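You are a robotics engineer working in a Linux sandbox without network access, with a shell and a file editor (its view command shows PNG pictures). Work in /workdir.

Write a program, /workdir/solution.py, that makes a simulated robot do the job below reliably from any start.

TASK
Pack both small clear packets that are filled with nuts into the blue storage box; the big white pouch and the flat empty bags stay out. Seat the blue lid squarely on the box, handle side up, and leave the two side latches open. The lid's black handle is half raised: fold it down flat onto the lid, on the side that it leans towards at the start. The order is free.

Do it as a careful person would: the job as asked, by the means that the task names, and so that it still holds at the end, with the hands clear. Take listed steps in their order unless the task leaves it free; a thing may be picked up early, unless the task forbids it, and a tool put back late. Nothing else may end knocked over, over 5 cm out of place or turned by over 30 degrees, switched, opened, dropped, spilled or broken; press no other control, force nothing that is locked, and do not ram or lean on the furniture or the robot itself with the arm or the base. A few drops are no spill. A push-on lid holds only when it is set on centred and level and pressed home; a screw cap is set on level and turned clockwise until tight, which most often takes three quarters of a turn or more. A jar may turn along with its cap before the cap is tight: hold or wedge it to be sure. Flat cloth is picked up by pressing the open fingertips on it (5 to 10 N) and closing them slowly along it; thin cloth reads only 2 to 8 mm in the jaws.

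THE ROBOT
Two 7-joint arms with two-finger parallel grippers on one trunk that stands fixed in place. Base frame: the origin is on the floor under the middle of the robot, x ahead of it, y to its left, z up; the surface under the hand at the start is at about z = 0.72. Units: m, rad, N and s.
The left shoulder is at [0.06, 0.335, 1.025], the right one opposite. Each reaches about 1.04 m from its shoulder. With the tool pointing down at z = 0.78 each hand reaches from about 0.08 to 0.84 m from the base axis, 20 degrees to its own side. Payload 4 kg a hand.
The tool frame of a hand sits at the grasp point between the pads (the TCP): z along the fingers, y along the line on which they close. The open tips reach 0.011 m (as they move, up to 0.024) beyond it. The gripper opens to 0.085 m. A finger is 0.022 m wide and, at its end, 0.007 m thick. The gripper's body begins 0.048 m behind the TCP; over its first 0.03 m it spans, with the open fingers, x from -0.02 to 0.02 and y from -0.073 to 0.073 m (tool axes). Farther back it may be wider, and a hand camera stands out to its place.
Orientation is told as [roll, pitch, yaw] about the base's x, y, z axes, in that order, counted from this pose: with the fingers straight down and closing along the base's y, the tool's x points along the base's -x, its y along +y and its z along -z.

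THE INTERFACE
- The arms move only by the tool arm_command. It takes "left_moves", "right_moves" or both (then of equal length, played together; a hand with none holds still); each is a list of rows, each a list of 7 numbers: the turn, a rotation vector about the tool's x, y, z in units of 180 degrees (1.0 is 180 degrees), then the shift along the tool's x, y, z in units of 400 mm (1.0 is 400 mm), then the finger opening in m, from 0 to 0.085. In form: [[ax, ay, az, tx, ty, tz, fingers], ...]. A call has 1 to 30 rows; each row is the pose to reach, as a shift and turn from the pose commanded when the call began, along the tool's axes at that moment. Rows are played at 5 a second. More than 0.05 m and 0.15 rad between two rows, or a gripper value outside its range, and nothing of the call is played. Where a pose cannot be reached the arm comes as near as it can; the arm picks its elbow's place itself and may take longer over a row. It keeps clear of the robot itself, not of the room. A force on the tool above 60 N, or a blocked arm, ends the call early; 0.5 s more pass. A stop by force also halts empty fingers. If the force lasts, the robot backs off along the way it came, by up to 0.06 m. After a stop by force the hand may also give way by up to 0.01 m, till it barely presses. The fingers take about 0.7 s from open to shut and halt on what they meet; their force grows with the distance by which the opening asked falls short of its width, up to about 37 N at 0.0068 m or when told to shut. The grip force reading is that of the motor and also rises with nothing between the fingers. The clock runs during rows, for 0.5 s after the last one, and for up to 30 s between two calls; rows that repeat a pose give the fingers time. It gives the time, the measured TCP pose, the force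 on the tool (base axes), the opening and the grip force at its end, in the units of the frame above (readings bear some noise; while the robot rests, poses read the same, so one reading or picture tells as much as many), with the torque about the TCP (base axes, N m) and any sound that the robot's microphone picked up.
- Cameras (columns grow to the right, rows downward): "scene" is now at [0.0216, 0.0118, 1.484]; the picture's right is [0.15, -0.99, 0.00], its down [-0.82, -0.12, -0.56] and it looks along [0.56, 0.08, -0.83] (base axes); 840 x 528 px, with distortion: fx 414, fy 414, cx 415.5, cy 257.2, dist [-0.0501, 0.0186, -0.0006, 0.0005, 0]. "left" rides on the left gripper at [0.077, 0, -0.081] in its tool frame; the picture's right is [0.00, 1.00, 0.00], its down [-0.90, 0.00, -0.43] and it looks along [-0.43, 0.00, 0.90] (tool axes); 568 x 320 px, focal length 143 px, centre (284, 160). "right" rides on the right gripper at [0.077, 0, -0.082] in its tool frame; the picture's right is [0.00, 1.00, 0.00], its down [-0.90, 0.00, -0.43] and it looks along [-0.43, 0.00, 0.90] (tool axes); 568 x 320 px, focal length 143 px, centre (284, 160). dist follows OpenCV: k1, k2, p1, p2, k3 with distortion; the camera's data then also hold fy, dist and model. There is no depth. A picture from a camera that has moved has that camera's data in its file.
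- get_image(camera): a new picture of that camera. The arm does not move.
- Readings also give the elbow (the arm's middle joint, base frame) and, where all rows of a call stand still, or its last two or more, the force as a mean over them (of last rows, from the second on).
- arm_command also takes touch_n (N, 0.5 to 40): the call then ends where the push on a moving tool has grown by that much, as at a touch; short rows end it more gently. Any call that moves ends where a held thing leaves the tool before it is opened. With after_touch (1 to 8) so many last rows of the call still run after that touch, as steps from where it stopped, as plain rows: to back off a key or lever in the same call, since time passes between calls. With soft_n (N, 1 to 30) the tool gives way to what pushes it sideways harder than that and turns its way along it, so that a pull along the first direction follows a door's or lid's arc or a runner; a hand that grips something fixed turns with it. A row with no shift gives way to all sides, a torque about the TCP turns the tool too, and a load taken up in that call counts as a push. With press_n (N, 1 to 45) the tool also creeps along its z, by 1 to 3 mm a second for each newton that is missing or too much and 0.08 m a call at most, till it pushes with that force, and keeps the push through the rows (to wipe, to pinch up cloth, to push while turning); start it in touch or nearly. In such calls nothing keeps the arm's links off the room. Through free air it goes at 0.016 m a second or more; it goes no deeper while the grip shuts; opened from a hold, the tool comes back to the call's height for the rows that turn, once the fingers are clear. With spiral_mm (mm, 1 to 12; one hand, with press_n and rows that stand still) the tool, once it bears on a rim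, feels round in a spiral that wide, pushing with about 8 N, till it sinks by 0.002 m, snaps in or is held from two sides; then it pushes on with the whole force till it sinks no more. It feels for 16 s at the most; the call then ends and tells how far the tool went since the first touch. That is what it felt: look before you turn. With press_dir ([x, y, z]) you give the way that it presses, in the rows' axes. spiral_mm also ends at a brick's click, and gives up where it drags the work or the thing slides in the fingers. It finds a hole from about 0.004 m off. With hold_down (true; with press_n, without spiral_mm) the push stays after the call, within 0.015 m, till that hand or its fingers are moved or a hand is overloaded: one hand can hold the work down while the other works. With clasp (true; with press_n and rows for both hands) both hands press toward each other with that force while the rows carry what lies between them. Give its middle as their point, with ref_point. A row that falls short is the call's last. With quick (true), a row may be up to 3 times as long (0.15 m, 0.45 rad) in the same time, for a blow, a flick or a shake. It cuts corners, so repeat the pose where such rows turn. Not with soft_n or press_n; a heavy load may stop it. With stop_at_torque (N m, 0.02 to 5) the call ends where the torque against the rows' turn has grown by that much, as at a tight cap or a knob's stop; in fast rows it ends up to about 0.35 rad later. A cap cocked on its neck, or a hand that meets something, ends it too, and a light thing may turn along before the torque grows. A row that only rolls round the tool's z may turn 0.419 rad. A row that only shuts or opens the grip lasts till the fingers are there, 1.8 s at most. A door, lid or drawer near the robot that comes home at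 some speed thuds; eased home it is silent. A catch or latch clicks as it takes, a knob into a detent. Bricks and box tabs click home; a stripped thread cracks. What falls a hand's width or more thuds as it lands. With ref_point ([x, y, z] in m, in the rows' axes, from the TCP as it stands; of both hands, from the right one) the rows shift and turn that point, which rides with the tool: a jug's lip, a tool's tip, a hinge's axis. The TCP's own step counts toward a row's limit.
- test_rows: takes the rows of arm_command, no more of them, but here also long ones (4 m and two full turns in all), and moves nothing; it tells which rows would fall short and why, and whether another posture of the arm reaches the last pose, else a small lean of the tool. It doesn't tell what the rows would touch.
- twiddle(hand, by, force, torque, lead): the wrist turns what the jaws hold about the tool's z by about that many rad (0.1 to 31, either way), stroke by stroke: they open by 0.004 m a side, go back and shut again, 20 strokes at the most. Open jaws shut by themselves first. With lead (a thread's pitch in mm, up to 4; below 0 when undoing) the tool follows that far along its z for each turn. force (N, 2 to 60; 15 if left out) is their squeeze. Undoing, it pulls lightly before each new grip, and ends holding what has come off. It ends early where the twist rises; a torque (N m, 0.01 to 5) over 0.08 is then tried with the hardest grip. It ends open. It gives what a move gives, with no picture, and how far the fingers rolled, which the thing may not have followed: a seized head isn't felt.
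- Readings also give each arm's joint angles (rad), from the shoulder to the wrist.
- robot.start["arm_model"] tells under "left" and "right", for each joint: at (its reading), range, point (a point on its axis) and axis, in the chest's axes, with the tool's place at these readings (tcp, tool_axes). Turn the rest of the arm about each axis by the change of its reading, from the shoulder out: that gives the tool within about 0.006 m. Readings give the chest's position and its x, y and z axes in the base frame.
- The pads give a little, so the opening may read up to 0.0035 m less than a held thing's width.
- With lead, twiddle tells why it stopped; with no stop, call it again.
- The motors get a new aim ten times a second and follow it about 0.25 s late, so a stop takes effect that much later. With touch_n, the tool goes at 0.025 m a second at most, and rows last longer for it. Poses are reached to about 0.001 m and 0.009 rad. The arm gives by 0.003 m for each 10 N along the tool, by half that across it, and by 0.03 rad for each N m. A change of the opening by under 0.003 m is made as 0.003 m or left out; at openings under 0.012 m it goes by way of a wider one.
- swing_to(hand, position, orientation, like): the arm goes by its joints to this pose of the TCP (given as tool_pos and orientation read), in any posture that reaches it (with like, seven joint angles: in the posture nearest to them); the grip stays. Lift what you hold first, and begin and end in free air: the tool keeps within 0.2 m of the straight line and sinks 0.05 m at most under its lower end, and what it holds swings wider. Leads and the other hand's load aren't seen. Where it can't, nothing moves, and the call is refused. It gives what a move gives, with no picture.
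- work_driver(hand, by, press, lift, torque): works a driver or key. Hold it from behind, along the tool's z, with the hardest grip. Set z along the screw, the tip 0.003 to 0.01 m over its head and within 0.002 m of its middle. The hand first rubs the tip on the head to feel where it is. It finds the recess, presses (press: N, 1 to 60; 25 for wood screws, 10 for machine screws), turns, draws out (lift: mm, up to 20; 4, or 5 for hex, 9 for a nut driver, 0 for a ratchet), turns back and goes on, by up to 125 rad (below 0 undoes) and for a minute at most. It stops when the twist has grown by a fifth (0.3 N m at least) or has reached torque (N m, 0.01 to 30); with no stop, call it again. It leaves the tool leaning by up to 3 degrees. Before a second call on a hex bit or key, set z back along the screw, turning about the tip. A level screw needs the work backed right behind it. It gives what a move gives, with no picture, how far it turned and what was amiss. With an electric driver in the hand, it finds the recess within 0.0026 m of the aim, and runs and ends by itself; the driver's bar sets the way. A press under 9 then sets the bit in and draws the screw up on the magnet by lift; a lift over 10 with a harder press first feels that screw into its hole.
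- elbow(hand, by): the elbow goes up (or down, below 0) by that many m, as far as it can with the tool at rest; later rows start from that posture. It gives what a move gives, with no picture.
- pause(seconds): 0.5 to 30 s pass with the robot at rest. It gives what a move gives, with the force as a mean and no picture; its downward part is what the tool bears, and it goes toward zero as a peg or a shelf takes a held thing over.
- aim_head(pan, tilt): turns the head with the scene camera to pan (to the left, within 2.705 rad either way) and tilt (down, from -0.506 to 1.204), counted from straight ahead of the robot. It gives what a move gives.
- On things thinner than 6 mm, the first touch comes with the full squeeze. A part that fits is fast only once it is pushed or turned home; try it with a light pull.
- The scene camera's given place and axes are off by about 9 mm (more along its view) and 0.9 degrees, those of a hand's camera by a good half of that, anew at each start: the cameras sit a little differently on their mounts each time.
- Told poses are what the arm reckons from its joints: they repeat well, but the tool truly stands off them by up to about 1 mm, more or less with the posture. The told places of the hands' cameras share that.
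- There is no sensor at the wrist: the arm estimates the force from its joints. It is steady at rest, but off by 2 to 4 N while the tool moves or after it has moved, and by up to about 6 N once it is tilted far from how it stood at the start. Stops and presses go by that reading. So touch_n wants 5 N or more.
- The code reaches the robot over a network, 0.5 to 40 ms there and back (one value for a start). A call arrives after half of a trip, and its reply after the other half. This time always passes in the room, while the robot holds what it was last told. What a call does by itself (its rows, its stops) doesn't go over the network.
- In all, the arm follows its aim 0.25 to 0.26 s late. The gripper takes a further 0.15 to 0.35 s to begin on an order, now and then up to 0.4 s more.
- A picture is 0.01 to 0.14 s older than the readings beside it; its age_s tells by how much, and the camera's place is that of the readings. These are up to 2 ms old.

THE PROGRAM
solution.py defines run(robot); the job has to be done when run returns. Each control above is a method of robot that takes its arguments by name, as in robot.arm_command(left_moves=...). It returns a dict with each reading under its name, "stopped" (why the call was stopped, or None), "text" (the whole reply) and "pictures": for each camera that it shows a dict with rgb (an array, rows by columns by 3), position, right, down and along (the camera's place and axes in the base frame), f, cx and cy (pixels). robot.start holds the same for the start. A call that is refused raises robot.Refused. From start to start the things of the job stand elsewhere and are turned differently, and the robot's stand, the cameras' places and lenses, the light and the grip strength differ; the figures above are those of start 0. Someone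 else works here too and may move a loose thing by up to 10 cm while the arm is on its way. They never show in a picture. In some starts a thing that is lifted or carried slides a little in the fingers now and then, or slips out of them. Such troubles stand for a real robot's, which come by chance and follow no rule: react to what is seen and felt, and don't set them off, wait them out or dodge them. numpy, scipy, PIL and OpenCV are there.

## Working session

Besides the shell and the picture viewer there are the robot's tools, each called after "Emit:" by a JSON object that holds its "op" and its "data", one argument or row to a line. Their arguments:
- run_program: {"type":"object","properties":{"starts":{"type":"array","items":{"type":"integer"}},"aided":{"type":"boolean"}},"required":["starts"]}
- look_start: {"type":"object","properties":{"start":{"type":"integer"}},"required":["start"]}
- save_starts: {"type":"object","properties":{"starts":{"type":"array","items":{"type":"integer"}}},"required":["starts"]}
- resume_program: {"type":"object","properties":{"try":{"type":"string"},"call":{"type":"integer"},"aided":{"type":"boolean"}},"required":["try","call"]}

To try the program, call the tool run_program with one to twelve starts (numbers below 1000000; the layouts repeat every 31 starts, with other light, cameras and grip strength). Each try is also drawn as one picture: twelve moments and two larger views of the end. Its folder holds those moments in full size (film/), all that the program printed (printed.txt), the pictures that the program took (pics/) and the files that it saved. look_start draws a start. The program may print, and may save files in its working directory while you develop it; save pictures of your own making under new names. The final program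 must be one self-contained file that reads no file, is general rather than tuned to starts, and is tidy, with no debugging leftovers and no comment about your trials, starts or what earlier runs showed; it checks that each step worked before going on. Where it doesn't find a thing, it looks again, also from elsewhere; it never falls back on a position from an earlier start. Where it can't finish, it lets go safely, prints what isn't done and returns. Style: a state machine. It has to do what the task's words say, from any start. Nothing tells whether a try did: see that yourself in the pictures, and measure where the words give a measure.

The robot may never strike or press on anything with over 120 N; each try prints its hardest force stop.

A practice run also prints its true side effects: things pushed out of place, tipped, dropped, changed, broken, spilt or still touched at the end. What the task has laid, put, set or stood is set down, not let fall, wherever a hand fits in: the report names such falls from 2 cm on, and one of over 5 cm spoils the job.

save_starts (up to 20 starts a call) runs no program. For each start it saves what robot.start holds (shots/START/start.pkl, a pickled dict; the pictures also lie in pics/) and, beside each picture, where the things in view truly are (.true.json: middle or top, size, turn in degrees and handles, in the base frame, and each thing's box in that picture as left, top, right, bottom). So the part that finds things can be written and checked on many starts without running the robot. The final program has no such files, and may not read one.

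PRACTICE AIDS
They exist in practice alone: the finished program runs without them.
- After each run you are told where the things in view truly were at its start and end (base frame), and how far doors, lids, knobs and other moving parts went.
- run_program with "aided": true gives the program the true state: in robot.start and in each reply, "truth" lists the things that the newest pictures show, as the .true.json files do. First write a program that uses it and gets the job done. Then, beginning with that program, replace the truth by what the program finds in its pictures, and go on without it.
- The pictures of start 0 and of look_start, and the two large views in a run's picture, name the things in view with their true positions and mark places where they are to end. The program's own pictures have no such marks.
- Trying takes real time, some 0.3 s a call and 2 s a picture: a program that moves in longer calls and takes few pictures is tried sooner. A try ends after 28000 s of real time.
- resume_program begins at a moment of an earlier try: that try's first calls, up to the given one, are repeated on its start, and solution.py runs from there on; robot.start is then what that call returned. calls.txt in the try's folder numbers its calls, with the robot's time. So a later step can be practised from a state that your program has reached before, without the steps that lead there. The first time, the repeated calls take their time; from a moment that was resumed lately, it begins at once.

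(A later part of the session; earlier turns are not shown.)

View /workdir/pics/m0.png

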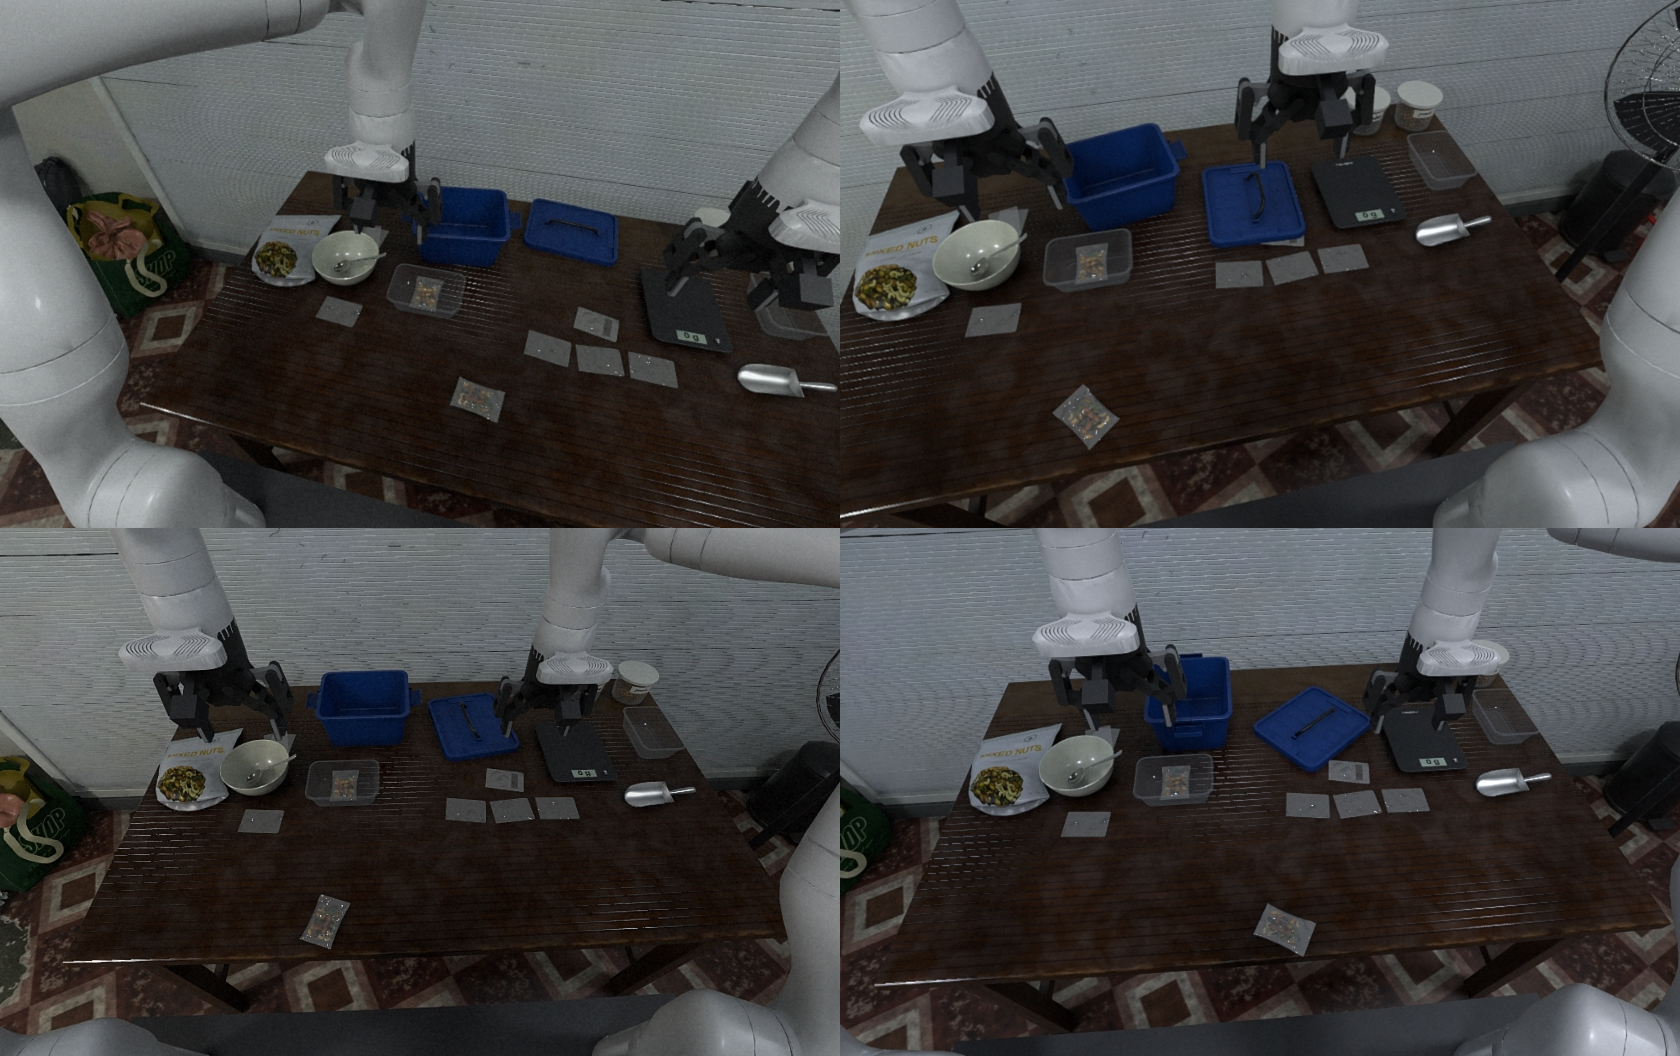

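View /workdir/pics/m1.png

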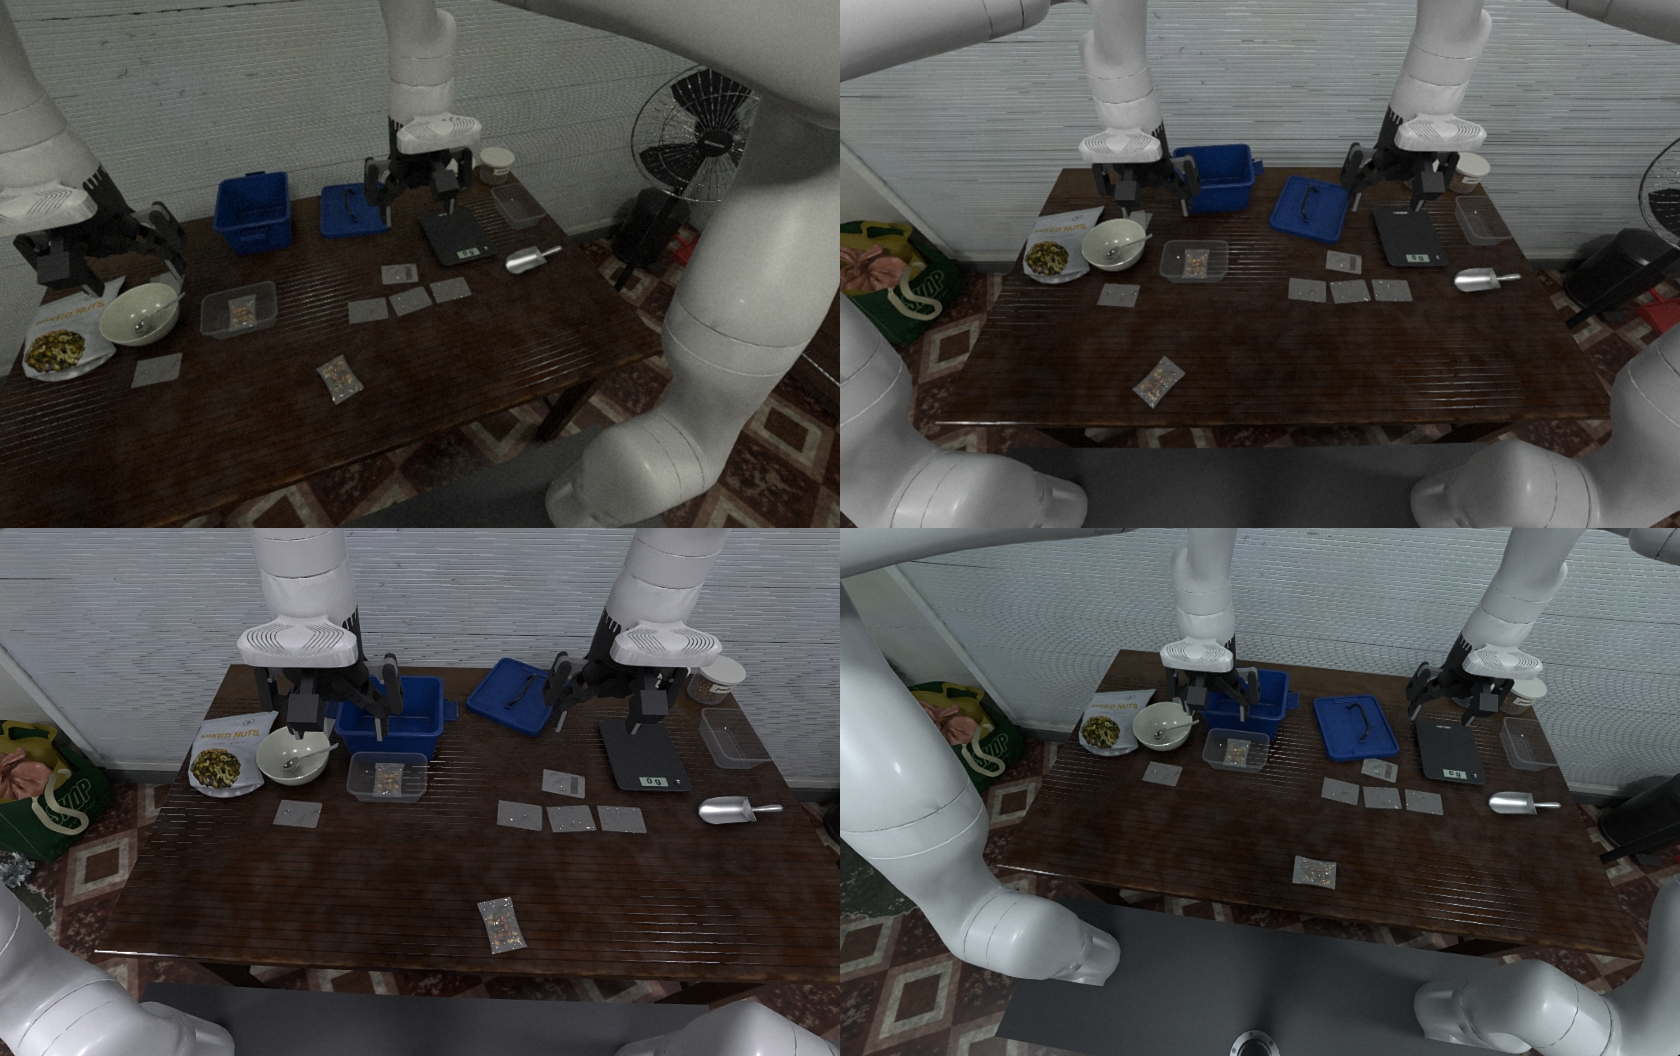

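```bash
mkdir -p /workdir/dev && cd /workdir && cat > dev/base.py <<'E'
import numpy as np, cv2, pickle, time
from scipy.spatial.transform import Rotation as Rot
DOWN = np.diag([-1.0, 1.0, -1.0])
def unit(v):
    v=np.asarray(v,float); return v/np.linalg.norm(v)
def rot(v): return cv2.Rodrigues(np.asarray(v,float))[0]
def rotvec(R): return Rot.from_matrix(R).as_rotvec()
def rz(a): return rot([0,0,a])
def from_rpy(o): return Rot.from_euler('xyz',o).as_matrix()@DOWN
def to_rpy(R): return Rot.from_matrix(R@DOWN.T).as_euler('xyz')
def tool_R(yaw,tilt=0.,az=0.):
    """tool turned by yaw, then leaned so that fingers point towards azimuth az"""
    return rot(tilt*np.array([np.sin(az),-np.cos(az),0]))@rz(yaw)@DOWN
class Hand:
    def __init__(s,bot,side): s.b=bot; s.side=side; s.open=0.085; s.sync()
    def sync(s):
        r=s.b.last; s.p=np.array(r[s.side+'_tool_pos']); s.R=from_rpy(r[s.side+'_orientation'])
    def rows(s,poses):
        return [[*(rotvec(s.R.T@R)/np.pi),*(s.R.T@(p-s.p)/0.4),o] for p,R,o in poses]
    def line(s,p,R=None,o=None,step=0.045,turn=0.14,**kw):
        p=np.array(p,float); R=s.R if R is None else R; o=s.open if o is None else o
        w=rotvec(s.R.T@R); n=int(max(1,np.ceil(np.linalg.norm(p-s.p)/step),np.ceil(np.linalg.norm(w)/turn)))
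        poses=[(s.p+(p-s.p)*k/n,s.R@rot(w*k/n),o) for k in range(1,n+1)]
        return s.play(poses,**kw)
    def play(s,poses,**kw):
        for i in range(0,len(poses),30):
            ch=poses[i:i+30]
            r=s.b.call('arm_command',**{s.side+'_moves':[[float(x) for x in row] for row in s.rows(ch)]},**kw)
            s.p,s.R,s.open=ch[-1]
            mp=np.array(r[s.side+'_tool_pos']); mR=from_rpy(r[s.side+'_orientation'])
            e=np.linalg.norm(mp-s.p); ea=np.linalg.norm(rotvec(mR.T@s.R))
            print(s.side,'t',r['t'],'p',mp,'err %.4f %.4f'%(e,ea),'F',r[s.side+'_contact_force'],'w',r[s.side+'_grip_width'],r[s.side+'_grasp_force'],'q',r[s.side+'_joint angles'],r['stopped'],list(r['pictures']))
            if r['stopped'] or e>0.008: print(r['text']); s.sync(); break
        return r
    def swing(s,p,R,like=None):
        kw={} if like is None else {'like':[float(x) for x in like]}
        r=s.b.call('swing_to',hand=s.side,position=[float(x) for x in p],orientation=[float(x) for x in to_rpy(R)],**kw)
        print(s.side,'swing t',r['t'],r[s.side+'_tool_pos'],r[s.side+'_joint angles'],r['stopped'])
        s.sync(); return r
class Bot:
    def __init__(s,robot):
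        s.r=robot; s.last=robot.start; s.L=Hand(s,'left'); s.Rr=Hand(s,'right'); s.n=0
    def call(s,name,**kw):
        r=getattr(s.r,name)(**kw)
        if 'left_tool_pos' in r: s.last=r
        return r
    def pic(s,cam,tag=None):
        r=s.r.get_image(camera=cam); p=r['pictures'][cam]
        pickle.dump({'pic':p,'truth':r.get('truth'),'last':{k:v for k,v in s.last.items() if k!='pictures'},'cam':cam},open('v%02d_%s.pkl'%(s.n,tag or cam),'wb')); s.n+=1
        return r
E
cat > dev/ex1.py <<'E'
def run(robot):
    b=Bot(robot); L,R=b.L,b.Rr
    print(robot.start.keys()); print(robot.start['truth'])
    r=R.line([0.62,-0.2,0.95]); print(r['text']); print(r.keys())
    r=b.pic('right'); print(r['text']); print(r.keys())
    R.line([0.70,-0.19,0.84],tool_R(-0.56),0.085); b.pic('right')
    R.line([0.72,-0.19,0.80],tool_R(-0.56),0.085); b.pic('right')
    R.line([0.70,-0.20,0.83],tool_R(-2.13),0.085); b.pic('right')
    R.line([0.72,-0.20,0.80],tool_R(-2.13),0.085); b.pic('right')
    R.line([0.6,-0.25,0.9],tool_R(-0.56)); 
    R.line([0.65,-0.13,0.80],tool_R(-0.56,0.6,-0.56),0.085); b.pic('right')
    R.line([0.5,-0.45,1.0],tool_R(0))
    L.line([0.72,0.09,0.95],tool_R(0.28,0.3,0.28)); b.pic('left')
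    L.line([0.82,0.11,0.92],tool_R(0.28,0.4,0.28)); b.pic('left')
    L.line([0.6,0.139,0.86],tool_R(0)); b.pic('left')
    L.line([0.6,0.139,0.80],tool_R(0)); b.pic('left')
    L.line([0.4,0.131,0.85],tool_R(0))
    L.line([0.4,0.131,0.78],tool_R(0)); b.pic('left')
    L.line([0.4,0.131,0.78],tool_R(0),0.0); b.pic('left')
    L.line([0.4,0.5,1.0],tool_R(0),0.085)
    b.call('aim_head',pan=0.0,tilt=0.85); b.pic('scene')
E
cat dev/base.py dev/ex1.py > solution.py
```

```text
(no output)
```

Emit:
{"op": "run_program", "data": {
  "starts": [0],
  "aided": true
}}

```text
start 0: the program ran to its end; ended at 33 s after 30 calls; force stops 0; side effects: none; picture: runs/003_start0/film.png
truly, at the start (base frame, m): nut packet middle [0.601, 0.139, 0.75], turned -90.0 degrees; storage box middle [0.859, 0.115, 0.78], turned -164.0 degrees; nut packet middle [0.399, 0.131, 0.73], turned 177.0 degrees; storage box lid middle [0.737, -0.182, 0.732], turned 148.0 degrees; storage box handle middle [0.729, -0.195, 0.761], turned to 54.8 degrees (shut 0.0, open 180.0); clear tub middle [0.601, 0.139, 0.747], turned -90.0 degrees; right box latch middle [0.731, 0.078, 0.82], turned to 80.0 degrees (shut 0.0, open 80.0); small zip bag middle [0.53, -0.258, 0.722]; small zip bag middle [0.535, -0.148, 0.722]
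truly, at the end (base frame, m): nut packet middle [0.601, 0.139, 0.75], turned -90.0 degrees; storage box middle [0.859, 0.115, 0.78], turned -164.0 degrees; nut packet middle [0.399, 0.131, 0.73], turned 177.0 degrees; storage box lid middle [0.737, -0.182, 0.732], turned 148.0 degrees; storage box handle middle [0.729, -0.195, 0.761], turned to 54.8 degrees (shut 0.0, open 180.0); small zip bag middle [0.532, -0.368, 0.722]; kitchen scale tare button middle [0.624, -0.515, 0.739], slid to -0.0 (shut 0.0, open 0.002); flour scoop middle [0.55, -0.63, 0.736], turned -86.0 degrees; small zip bag middle [0.53, -0.258, 0.722]; kitchen scale middle [0.71, -0.46, 0.729], turned -90.0 degrees; small zip bag middle [0.522, 0.334, 0.722]; torn zip bag middle [0.626, -0.258, 0.722]; bowl middle [0.644, 0.353, 0.756], turned -90.0 degrees; spoon middle [0.646, 0.32, 0.769], turned 94.0 degrees; nut pouch middle [0.688, 0.532, 0.736]; small zip bag middle [0.535, -0.148, 0.722]
truly, parts that move: storage box handle turns from 0 (shut) to 180 (open) degrees: 54.8 at the start, 54.8 to 54.8 on the way, 54.8 at the end; right box latch turns from 0 (shut) to 80 (open) degrees: 80 at the start, 80 to 80 on the way, 80 at the end; kitchen scale tare button slides from 0 (shut) to 2 (open) mm: -0 at the start, -0 to -0 on the way, -0 at the end; left box latch turns from 0 (shut) to 80 (open) degrees: 80 at the start, 80 to 80 on the way, 80 at the end
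width', 'right_grasp_force', 'right_joint angles', 'right_elbow', "right joints allow a turn about the tool's z of", 'chest position', 'chest axes', 'head pan, tilt', 'truth', 'pictures'])
taken
dict_keys(['stopped', 'text', 'taken', 'truth', 'pictures'])
right t 4.9 p [ 0.6995 -0.1897  0.8405] err 0.0008 0.0028 F [0.2, 1.2, -1.4] w 0.0852 0.1 q [0.021, 1.075, -0.562, 0.864, 0.504, 1.311, 2.128] None []
right t 5.8 p [ 0.7197 -0.1902  0.7993] err 0.0008 0.0030 F [1.5, 0.8, -0.7] w 0.0852 0.0 q [0.04, 1.173, -0.545, 0.77, 0.517, 1.299, 2.157] None []
right t 8.7 p [ 0.7002 -0.2001  0.8305] err 0.0005 0.0036 F [1.1, -0.2, -0.8] w 0.0852 0.0 q [0.106, 1.031, -0.25, 0.897, 0.225, 1.234, 0.698] None []
right t 9.6 p [ 0.7193 -0.2     0.7994] err 0.0009 0.0010 F [1.7, -0.1, -1.9] w 0.0852 0.3 q [0.113, 1.121, -0.241, 0.799, 0.23, 1.243, 0.716] None []
right t 12.5 p [ 0.5997 -0.2506  0.9005] err 0.0008 0.0081 F [-0.1, -0.2, -0.9] w 0.0852 0.0 q [-0.206, 0.787, -0.675, 1.335, 0.499, 1.19, 2.079] None []
right t 14.7 p [ 0.6506 -0.1311  0.8003] err 0.0013 0.0060 F [0.0, 1.2, -0.5] w 0.0852 0.1 q [0.599, 0.878, 0.035, 1.545, 0.913, 0.663, 1.274] None []
right t 18.1 p [ 0.5006 -0.4501  0.9997] err 0.0007 0.0036 F [1.2, -0.6, -1.6] w 0.0852 0.1 q [-0.899, 0.613, -1.072, 1.494, 0.541, 1.358, 2.927] None []
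left t 20.9 p [0.7203 0.0909 0.9508] err 0.0012 0.0032 F [0.6, -0.1, -0.4] w 0.0852 0.1 q [0.295, 0.895, -0.374, 0.86, 0.534, 1.236, 2.225] None []
left t 22.0 p [0.8206 0.1109 0.9205] err 0.0012 0.0035 F [0.8, -0.3, 1.2] w 0.0852 0.1 q [0.307, 1.138, -0.333, 0.452, 0.574, 1.281, 2.37] None []
left t 23.9 p [0.6001 0.1397 0.8602] err 0.0007 0.0057 F [0.8, -1.0, 0.1] w 0.0852 0.0 q [0.068, 0.853, -0.531, 1.281, 0.436, 1.117, 2.505] None []
left t 25.0 p [0.5997 0.1396 0.7998] err 0.0007 0.0028 F [0.8, -1.4, 0.6] w 0.0852 0.0 q [0.079, 0.932, -0.501, 1.335, 0.476, 0.991, 2.471] None []
left t 27.2 p [0.4001 0.1307 0.8496] err 0.0005 0.0045 F [-1.0, -0.9, 0.7] w 0.0852 0.1 q [0.124, 0.546, -0.562, 1.957, 0.414, 0.752, 2.213] None []
left t 28.1 p [0.4    0.1303 0.7796] err 0.0008 0.0040 F [0.0, -0.9, 0.9] w 0.0852 0.0 q [0.208, 0.682, -0.452, 2.014, 0.538, 0.56, 2.105] None []
left t 29.6 p [0.4    0.1305 0.7797] err 0.0006 0.0040 F [-0.1, -0.8, 0.7] w 0.0 29.8 q [0.208, 0.681, -0.452, 2.016, 0.539, 0.559, 2.105] None []
left t 32.2 p [0.3999 0.4998 1.0004] err 0.0005 0.0035 F [1.0, -2.0, -0.2] w 0.0848 0.1 q [-1.335, 0.517, -1.295, 1.735, 0.517, 1.29, 3.067] None []
```

```bash
cd /workdir; ls runs/003_start0 runs/003_start0/*/ ; sed -n 3,26p runs/003_start0/printed.txt | cut -c1-300; cat runs/003_start0/calls.txt | head -5 | cut -c1-200
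```

```text
runs/003_start0:
calls.txt
film
film.png
pics
printed.txt
solution.py
v00_right.pkl
v01_right.pkl
v02_right.pkl
v03_right.pkl
v04_right.pkl
v05_right.pkl
v06_left.pkl
v07_left.pkl
v08_left.pkl
v09_left.pkl
v10_left.pkl
v11_left.pkl
v12_scene.pkl

runs/003_start0/film/:
00_0s.png
01_6s.png
02_6s.png
03_12s.png
04_18s.png
05_18s.png
06_24s.png
07_24s.png
08_30s.png
09_33s.png
10_33s.png
11_33s.png

runs/003_start0/pics/:
000_left.json
000_left.png
000_right.json
000_right.png
000_scene.json
000_scene.png
002_right.json
002_right.png
004_right.json
004_right.png
007_right.json
007_right.png
009_right.json
009_right.png
011_right.json
011_right.png
015_right.json
015_right.png
019_left.json
019_left.png
021_left.json
021_left.png
024_left.json
024_left.png
026_left.json
026_left.png
029_left.json
029_left.png
032_left.json
032_left.png
035_scene.json
035_scene.png
right t 2.7 p [ 0.6199 -0.2001  0.9506] err 0.0006 0.0000 F [0.8, 0.0, 0.5] w 0.0852 0.1 q [-0.112, 0.819, -0.75, 1.122, 0.531, 1.384, 2.574] None []
t: 2.7
left_tool_pos: [0.4418, 0.1276, 1.1212]
left_orientation: [0.0, -0.004, 0.0]
left_contact_force: [0.1, 0.3, 0.1]
left_torque: [-0.06, -0.01, -0.01]
left_grip_width: 0.0852
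left_grasp_force: 0.0
left_joint angles: [0.08, 0.34, -0.611, 1.267, 0.194, 1.59, 2.482]
left_elbow: [0.197, 0.3249, 1.423]
right_tool_pos: [0.6199, -0.2001, 0.9506]
right_orientation: [0.002, 0.0, -0.002]
right_contact_force: [0.8, 0.0, 0.5]
right_torque: [0.29, 0.14, 0.06]
right_grip_width: 0.0852
right_grasp_force: 0.1
right_joint angles: [-0.112, 0.819, -0.75, 1.122, 0.531, 1.384, 2.574]
right_elbow: [0.3619, -0.371, 1.3149]
right joints allow a turn about the tool's z of: [6.283, -0.698]
chest position: [0.0002, 0.0001, 1.0248]
chest axes: [[1.0, 0.0, 0.0], [0.0, 1.0, 0.0], [0.0, 0.0, 1.0]]
head pan, tilt: [0.15, 0.972]
dict_keys(['stopped', 'text', 't', 'left_tool_pos', 'left_orientation', 'left_contact_force', 'left_torque', 'left_grip_width', 'left_grasp_force', 'left_joint angles', 'left_elbow', 'right_tool_pos', 'right_orientation', 'right_contact_force', 'right_torque', 'right_grip_width', 'right_grasp_force'
taken
1 2.7 s arm_command
2 2.7 s get_image
3 4.9 s arm_command
4 4.9 s get_image
5 5.8 s arm_command
```

```bash
cd /workdir; cat > dev/mont.py <<'E'
import sys,cv2,numpy as np
# usage: mont.py out cols scale [crop x0,y0,x1,y1|-] files...
out,cols,sc,crop=sys.argv[1],int(sys.argv[2]),float(sys.argv[3]),sys.argv[4]
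ims=[]
for f in sys.argv[5:]:
    im=cv2.imread(f)
    if crop!='-':
        x0,y0,x1,y1=map(int,crop.split(',')); im=im[y0:y1,x0:x1]
    im=(255*(im/255.)**0.65).astype(np.uint8)
    im=cv2.resize(im,None,fx=sc,fy=sc,interpolation=cv2.INTER_CUBIC)
    cv2.putText(im,'/'.join(f.split('/')[-3::2]),(3,12),0,0.4,(0,255,255),1)
    ims.append(im)
h=max(i.shape[0] for i in ims); w=max(i.shape[1] for i in ims)
rows=-(-len(ims)//cols); M=np.zeros((h*rows,w*cols,3),np.uint8)
for k,i in enumerate(ims): M[k//cols*h:k//cols*h+i.shape[0],k%cols*w:k%cols*w+i.shape[1]]=i
cv2.imwrite(out,M)
E
P=runs/003_start0/pics; python3 dev/mont.py pics/a.png 2 1.5 - $P/004_right.png $P/007_right.png $P/009_right.png $P/015_right.png;  python3 dev/mont.py pics/b.png 2 1.5 - $P/019_left.png $P/021_left.png $P/024_left.png $P/032_left.png
```

```text
(no output)
```

View /workdir/pics/a.png

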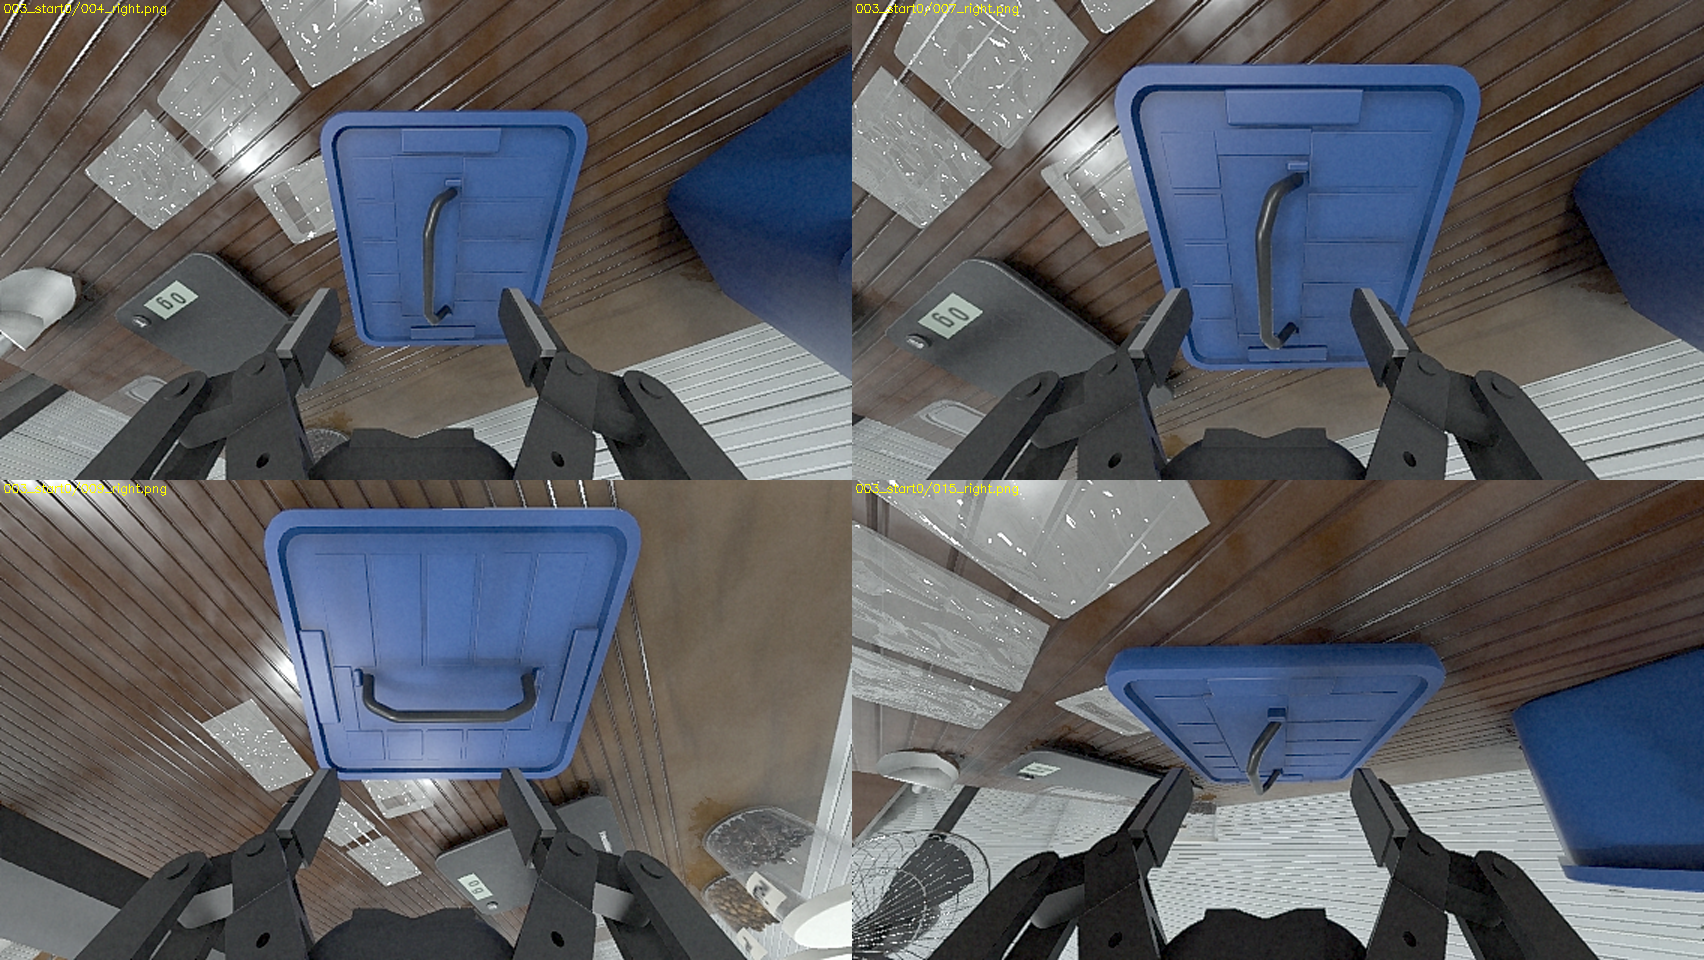

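View /workdir/pics/b.png

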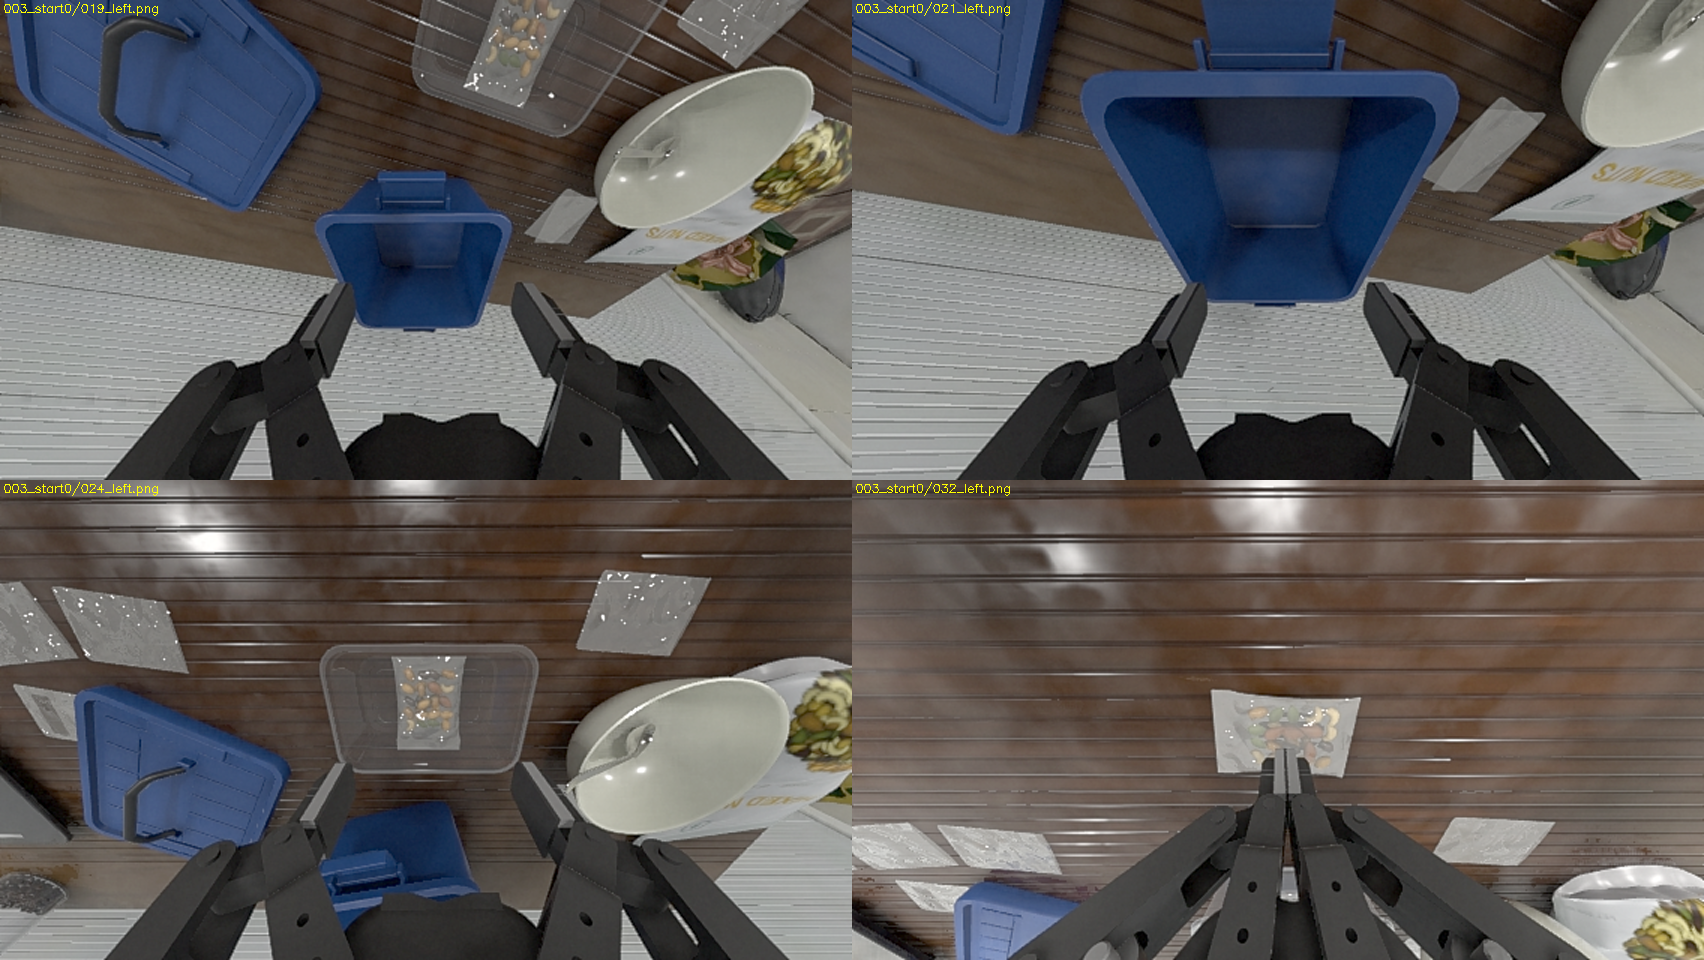

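```bash
cd /workdir; cat > dev/util.py <<'E'
import sys,pickle,glob,json,numpy as np,cv2
sys.path.insert(0,'/workdir/dev')
from base import *
def proj(pic,P):
    d=np.asarray(P,float)-pic['position']; z=d@pic['along']; x=d@pic['right']/z; y=d@pic['down']/z
    if 'dist' in pic:
        k1,k2,p1,p2,k3=pic['dist']; r2=x*x+y*y; g=1+k1*r2+k2*r2**2+k3*r2**3
        x,y=x*g+2*p1*x*y+p2*(r2+2*x*x),y*g+p1*(r2+2*y*y)+2*p2*x*y
    return np.stack([pic['cx']+pic['f']*x,pic['cy']+pic.get('fy',pic['f'])*y],-1)
def rect(pic,o,ex,ey,hx,hy,res=0.0004,grid=0.01):
    u,v=np.meshgrid(np.arange(-hx,hx,res),np.arange(hy,-hy,-res))
    uv=proj(pic,np.array(o)+u[...,None]*ex+v[...,None]*ey).astype(np.float32)
    im=cv2.remap(pic['rgb'],uv[...,0],uv[...,1],cv2.INTER_CUBIC)[...,::-1].copy()
    im=(255*(im/255.)**0.6).astype(np.uint8)
    if grid:
      for i in range(-30,31):
        for j in range(-30,31):
            cv2.circle(im,(int(round((i*grid+hx)/res)),int(round((hy-j*grid)/res))),1 if (i%5 or j%5) else 2,(0,255,255) if (i%5 or j%5) else (0,0,255),-1)
    return im
def ld(pat): return pickle.load(open(sorted(glob.glob(pat))[0],'rb'))
E
python3 - <<'E'
import sys; sys.path.insert(0,'/workdir/dev')
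from util import *
D='runs/003_start0/'
a=rz(np.radians(148)); b=rz(np.radians(-164))
i1=rect(ld(D+'v02*')['pic'],[0.737,-0.182,0.742],a[:,0],a[:,1],0.16,0.12)
i2=rect(ld(D+'v03*')['pic'],[0.737,-0.182,0.742],a[:,0],a[:,1],0.16,0.12)
i3=rect(ld(D+'v07*')['pic'],[0.859,0.115,0.84],b[:,0],b[:,1],0.16,0.12)
i4=rect(ld(D+'v06*')['pic'],[0.859,0.115,0.84],b[:,0],b[:,1],0.16,0.12)
cv2.imwrite('pics/a.png',np.vstack([np.hstack([i1,i2]),np.hstack([i3,i4])]))
E
```

```text
(no output)
```

View /workdir/pics/a.png

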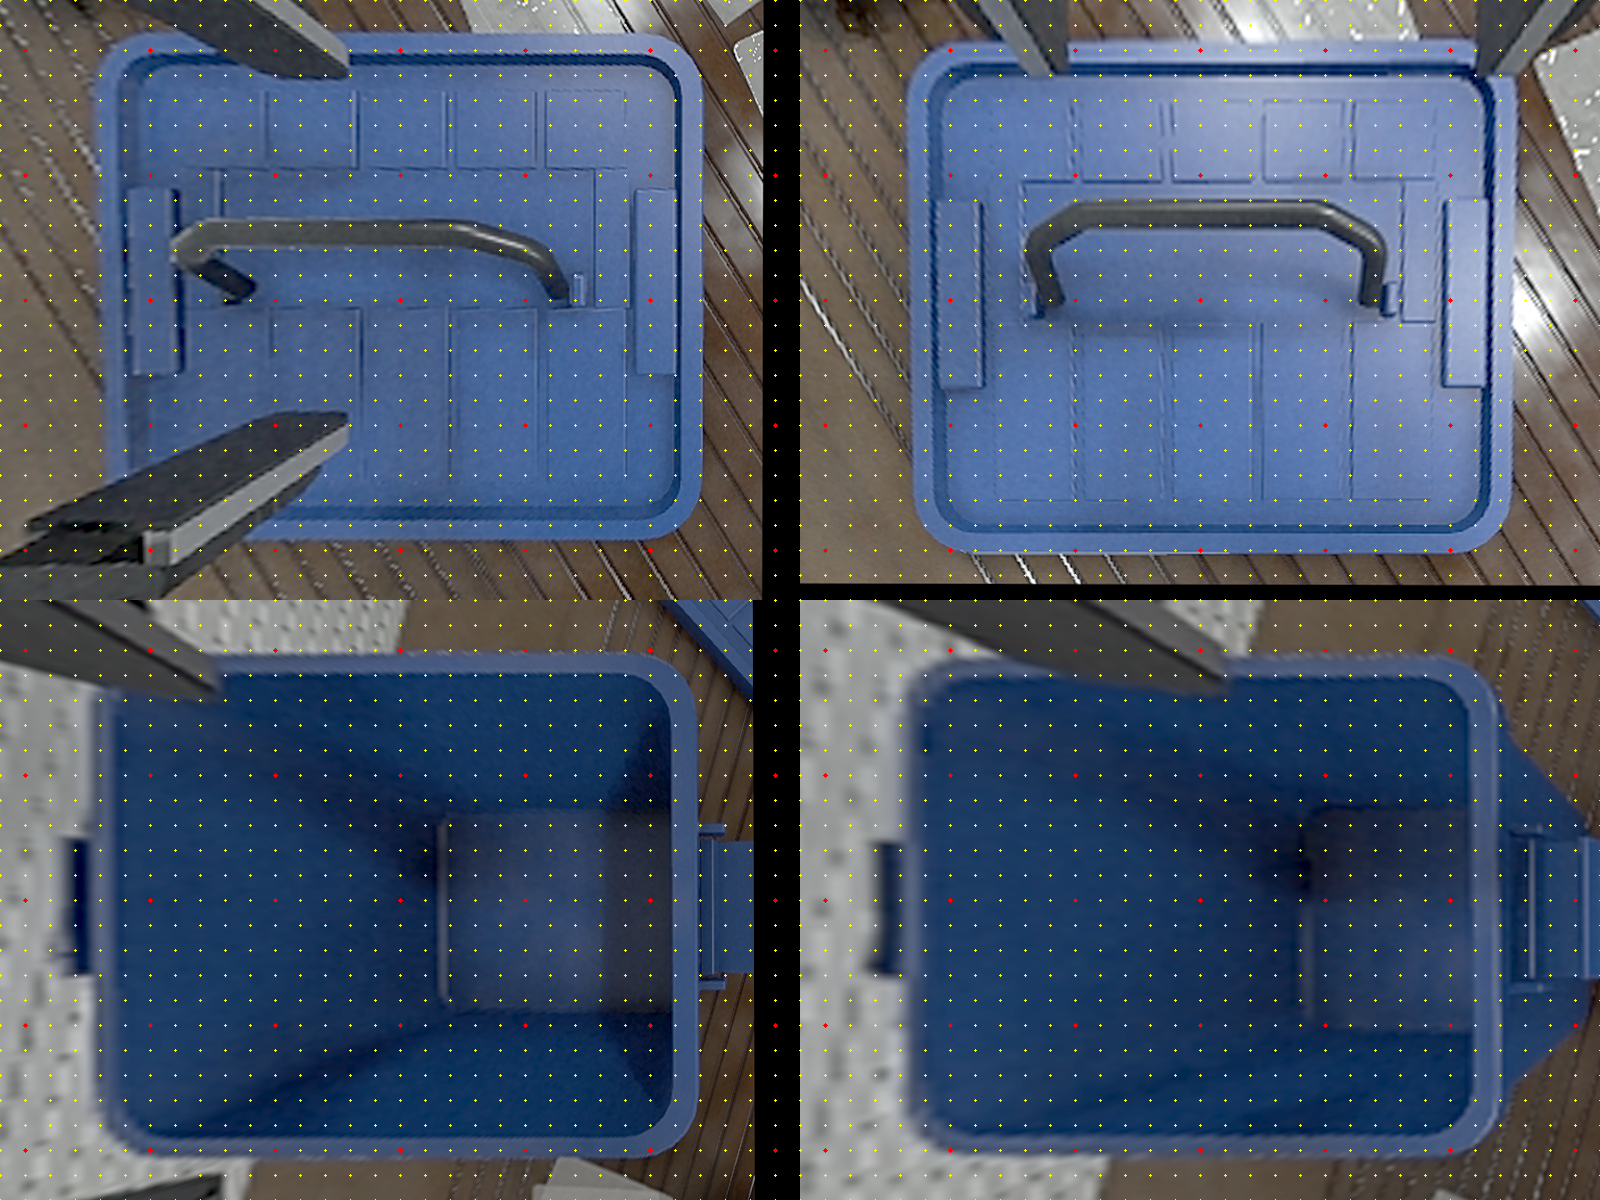

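```bash
cd /workdir; cat > dev/ex2.py <<'E'
def show(b,names=('storage box','storage box lid','storage box handle'),cam='scene'):
    r=b.pic(cam); T={}
    for t in r['truth']['things'] if isinstance(r['truth'],dict) else r['truth']:
        if t['name'] in names:
            T[t['name']]=t; print('    T',t['name'],t['centre'],t.get('yaw',''),t.get('tilt',''),t.get('foot_top_z',''),t.get('now',''),t.get('pivot',''),t.get('handles',''))
    return T
def run(robot):
    b=Bot(robot); L,R=b.L,b.Rr
    b.call('aim_head',pan=0.0,tilt=0.8)
    L.line([0.45,0.45,1.0],tool_R(0.3))
    R.line([0.45,-0.40,1.0],tool_R(-0.3))
    T=show(b)
    lid=T['storage box lid']; box=T['storage box']; h=T['storage box handle']
    g=np.array(h['handles'][0]); a=np.array(h['axis']); a=unit(a)
    z=np.array([np.sin(0.55)*np.cos(0.45),np.sin(0.55)*np.sin(0.45),-np.cos(0.55)])
    y=unit(np.cross(a,z)); x=np.cross(y,z)
    if x[2]<0: x,y=-x,-y
    G=np.c_[x,y,z]; print(G,to_rpy(G))
    R.swing(g-0.05*z+[0,0,0.15],G)
    R.line(g-0.06*z,G,0.035); b.pic('right')
    R.line(g-0.006*z,G,0.035); b.pic('right')
    R.line(R.p,G,0.0); show(b)
    R.line(R.p+[0,0,0.03],step=0.015); show(b); b.pic('right')
    print(b.call('pause',seconds=1)['right_contact_force'])
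    R.line(R.p+[0,0,0.14]); T=show(b)
    lid=T['storage box lid']
    dy=np.radians((box['yaw']-lid['yaw']+90)%180-90)
    c=np.array(lid['centre']); off=rz(dy)@(R.p-c); G2=rz(dy)@R.R
    tgt=np.array([*box['centre'][:2],0.865])+off
    R.line(tgt+[0,0,0.02],G2); show(b)
    L.line([0.55,0.40,0.92],tool_R(-0.5,0.3,-0.5)); b.pic('left'); b.pic('right')
    for d in [(0,0),(0.002,0),(0.004,0),(0.006,0),(0,0.003),(0,0.005),(0,0)]:
        print('== offset',d)
        R.line(tgt+[*d,0],G2)
        R.line(tgt+[*d,-0.04],G2,step=0.004,touch_n=6); show(b); b.pic('left')
        if d==(0,0): b.pic('right')
        R.line(R.p+[0,0,0.02])
    R.line(tgt+[*d,-0.04],G2,step=0.004,touch_n=6)
    R.line(R.p,None,0.03); R.line(R.p-0.05*R.R[:,2]); show(b); b.pic('right'); b.pic('left')
E
sed -i "s/            if r\['stopped'\] or e>0.008: print(r\['text'\]); s.sync(); break/            if r['stopped'] or e>0.008: s.sync(); break/; s/,list(r\['pictures'\]))/)/" dev/base.py
cat dev/base.py dev/ex2.py > solution.py
```

```text
(no output)
```

Emit:
{"op": "run_program", "data": {
  "starts": [24],
  "aided": true
}}

```text
start 24: the program ran to its end; ended at 58 s after 65 calls; force stops 0; side effects: none; picture: runs/004_start24/film.png
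truly, at the start (base frame, m): nut packet middle [0.601, 0.139, 0.75], turned -90.0 degrees; storage box middle [0.751, 0.139, 0.78], turned -90.0 degrees; nut packet middle [0.315, 0.118, 0.73], turned -92.0 degrees; storage box lid middle [0.7, -0.21, 0.731], turned -97.0 degrees; storage box handle middle [0.716, -0.212, 0.759], turned to 54.8 degrees (shut 0.0, open 180.0); clear tub middle [0.601, 0.139, 0.747], turned -90.0 degrees; small zip bag middle [0.522, 0.334, 0.722]; right box latch middle [0.751, 0.005, 0.82], turned to 80.0 degrees (shut 0.0, open 80.0); left box latch middle [0.751, 0.272, 0.82], turned to 80.0 degrees (shut 0.0, open 80.0); small zip bag middle [0.535, -0.148, 0.722]; spoon middle [0.646, 0.32, 0.769], turned 94.0 degrees
truly, at the end (base frame, m): nut packet middle [0.601, 0.139, 0.75], turned -90.0 degrees; storage box middle [0.749, 0.139, 0.78], turned -90.0 degrees; nut packet middle [0.315, 0.118, 0.73], turned -92.0 degrees; storage box lid middle [0.747, 0.14, 0.843], turned -89.0 degrees; storage box handle middle [0.766, 0.14, 0.869], turned to 46.8 degrees (shut 0.0, open 180.0); right box latch middle [0.75, 0.006, 0.82], turned to 80.0 degrees (shut 0.0, open 80.0); left box latch middle [0.748, 0.273, 0.82], turned to 80.0 degrees (shut 0.0, open 80.0); bowl middle [0.644, 0.353, 0.756], turned -90.0 degrees; spoon middle [0.646, 0.32, 0.769], turned 94.0 degrees; small zip bag middle [0.522, 0.334, 0.722]; clear tub middle [0.601, 0.139, 0.747], turned -90.0 degrees; nut pouch middle [0.688, 0.532, 0.736]; small zip bag middle [0.774, 0.332, 0.722]; small zip bag middle [0.775, 0.342, 0.725]; small zip bag middle [0.535, -0.148, 0.722]
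truly, parts that move: storage box handle turns from 0 (shut) to 180 (open) degrees: 54.8 at the start, 46.7 to 55.1 on the way, 46.8 at the end; right box latch turns from 0 (shut) to 80 (open) degrees: 80 at the start, 80 to 80 on the way, 80 at the end; left box latch turns from 0 (shut) to 80 (open) degrees: 80 at the start, 80 to 80 on the way, 80 at the end; kitchen scale tare button slides from 0 (shut) to 2 (open) mm: -0 at the start, -0 to -0 on the way, -0 at the end
t 45.0 p [0.7692 0.1431 0.9065] err 0.0009 0.0047 F [-0.5, -0.2, -1.0] w 0.0092 33.7 q [0.716, 1.131, 0.508, 0.593, -0.548, 0.934, 1.229] None
right t 46.8 p [0.7688 0.1439 0.8903] err 0.0242 0.0051 F [-1.3, -1.3, 0.8] w 0.0092 34.1 q [0.717, 1.145, 0.497, 0.616, -0.548, 0.902, 1.236] stopped in row 7 (right hand): the force on the tool changed by as much as was asked; the commanded pose now lies on the row's line, as far along as the tool got
    T storage box [0.752, 0.139, 0.78] -90.0 0 [0.72, 0.84]   
    T storage box lid [0.749, 0.145, 0.85] -89.0 1 [0.838, 0.862]   
    T storage box handle [0.766, 0.145, 0.877]    49.9 [0.749, 0.145, 0.856] [[0.772, 0.145, 0.885]]
right t 47.8 p [0.7694 0.1427 0.9089] err 0.0019 0.0020 F [-0.1, 0.1, -1.8] w 0.0092 33.8 q [0.712, 1.129, 0.499, 0.588, -0.538, 0.939, 1.223] None
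== offset (0, 0)
right t 48.7 p [0.7689 0.1384 0.9055] err 0.0009 0.0052 F [-1.9, 1.1, -1.3] w 0.0092 33.9 q [0.714, 1.126, 0.499, 0.607, -0.534, 0.93, 1.232] None
right t 51.0 p [0.7694 0.1371 0.8823] err 0.0163 0.0064 F [-0.5, -1.1, -1.6] w 0.0092 33.6 q [0.717, 1.138, 0.483, 0.654, -0.534, 0.871, 1.243] stopped in row 9 (right hand): the force on the tool changed by as much as was asked; the commanded pose now lies on the row's line, as far along as the tool got
    T storage box [0.75, 0.139, 0.78] -90.0 0 [0.72, 0.84]   
    T storage box lid [0.748, 0.138, 0.843] -90.0 0 [0.833, 0.854]   
    T storage box handle [0.766, 0.138, 0.87]    47.8 [0.748, 0.138, 0.849] [[0.773, 0.139, 0.877]]
right t 52.5 p [0.7694 0.138  0.9044] err 0.0023 0.0000 F [-1.7, -0.4, -1.1] w 0.0092 33.8 q [0.712, 1.122, 0.489, 0.614, -0.522, 0.92, 1.223] None
right t 55.0 p [0.7696 0.1394 0.8814] err 0.0153 0.0038 F [-0.1, 0.0, -0.8] w 0.0092 34.3 q [0.71, 1.14, 0.464, 0.651, -0.524, 0.864, 1.246] stopped in row 10 (right hand): the force on the tool changed by as much as was asked; the commanded pose now lies on the row's line, as far along as the tool got
right t 57.0 p [0.7693 0.1392 0.8805] err 0.0010 0.0020 F [0.4, -0.3, -0.8] w 0.03 0.1 q [0.712, 1.138, 0.464, 0.66, -0.524, 0.857, 1.25] None
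right t 58.1 p [0.747  0.1245 0.9226] err 0.0016 0.0028 F [0.2, 0.1, 0.5] w 0.03 0.1 q [0.737, 1.016, 0.456, 0.798, -0.503, 0.846, 1.276] None
    T storage box [0.749, 0.139, 0.78] -90.0 0 [0.72, 0.84]   
    T storage box lid [0.747, 0.14, 0.843] -89.0 0 [0.833, 0.853]   
    T storage box handle [0.766, 0.14, 0.869]    46.8 [0.747, 0.14, 0.849] [[0.772, 0.141, 0.876]]
```

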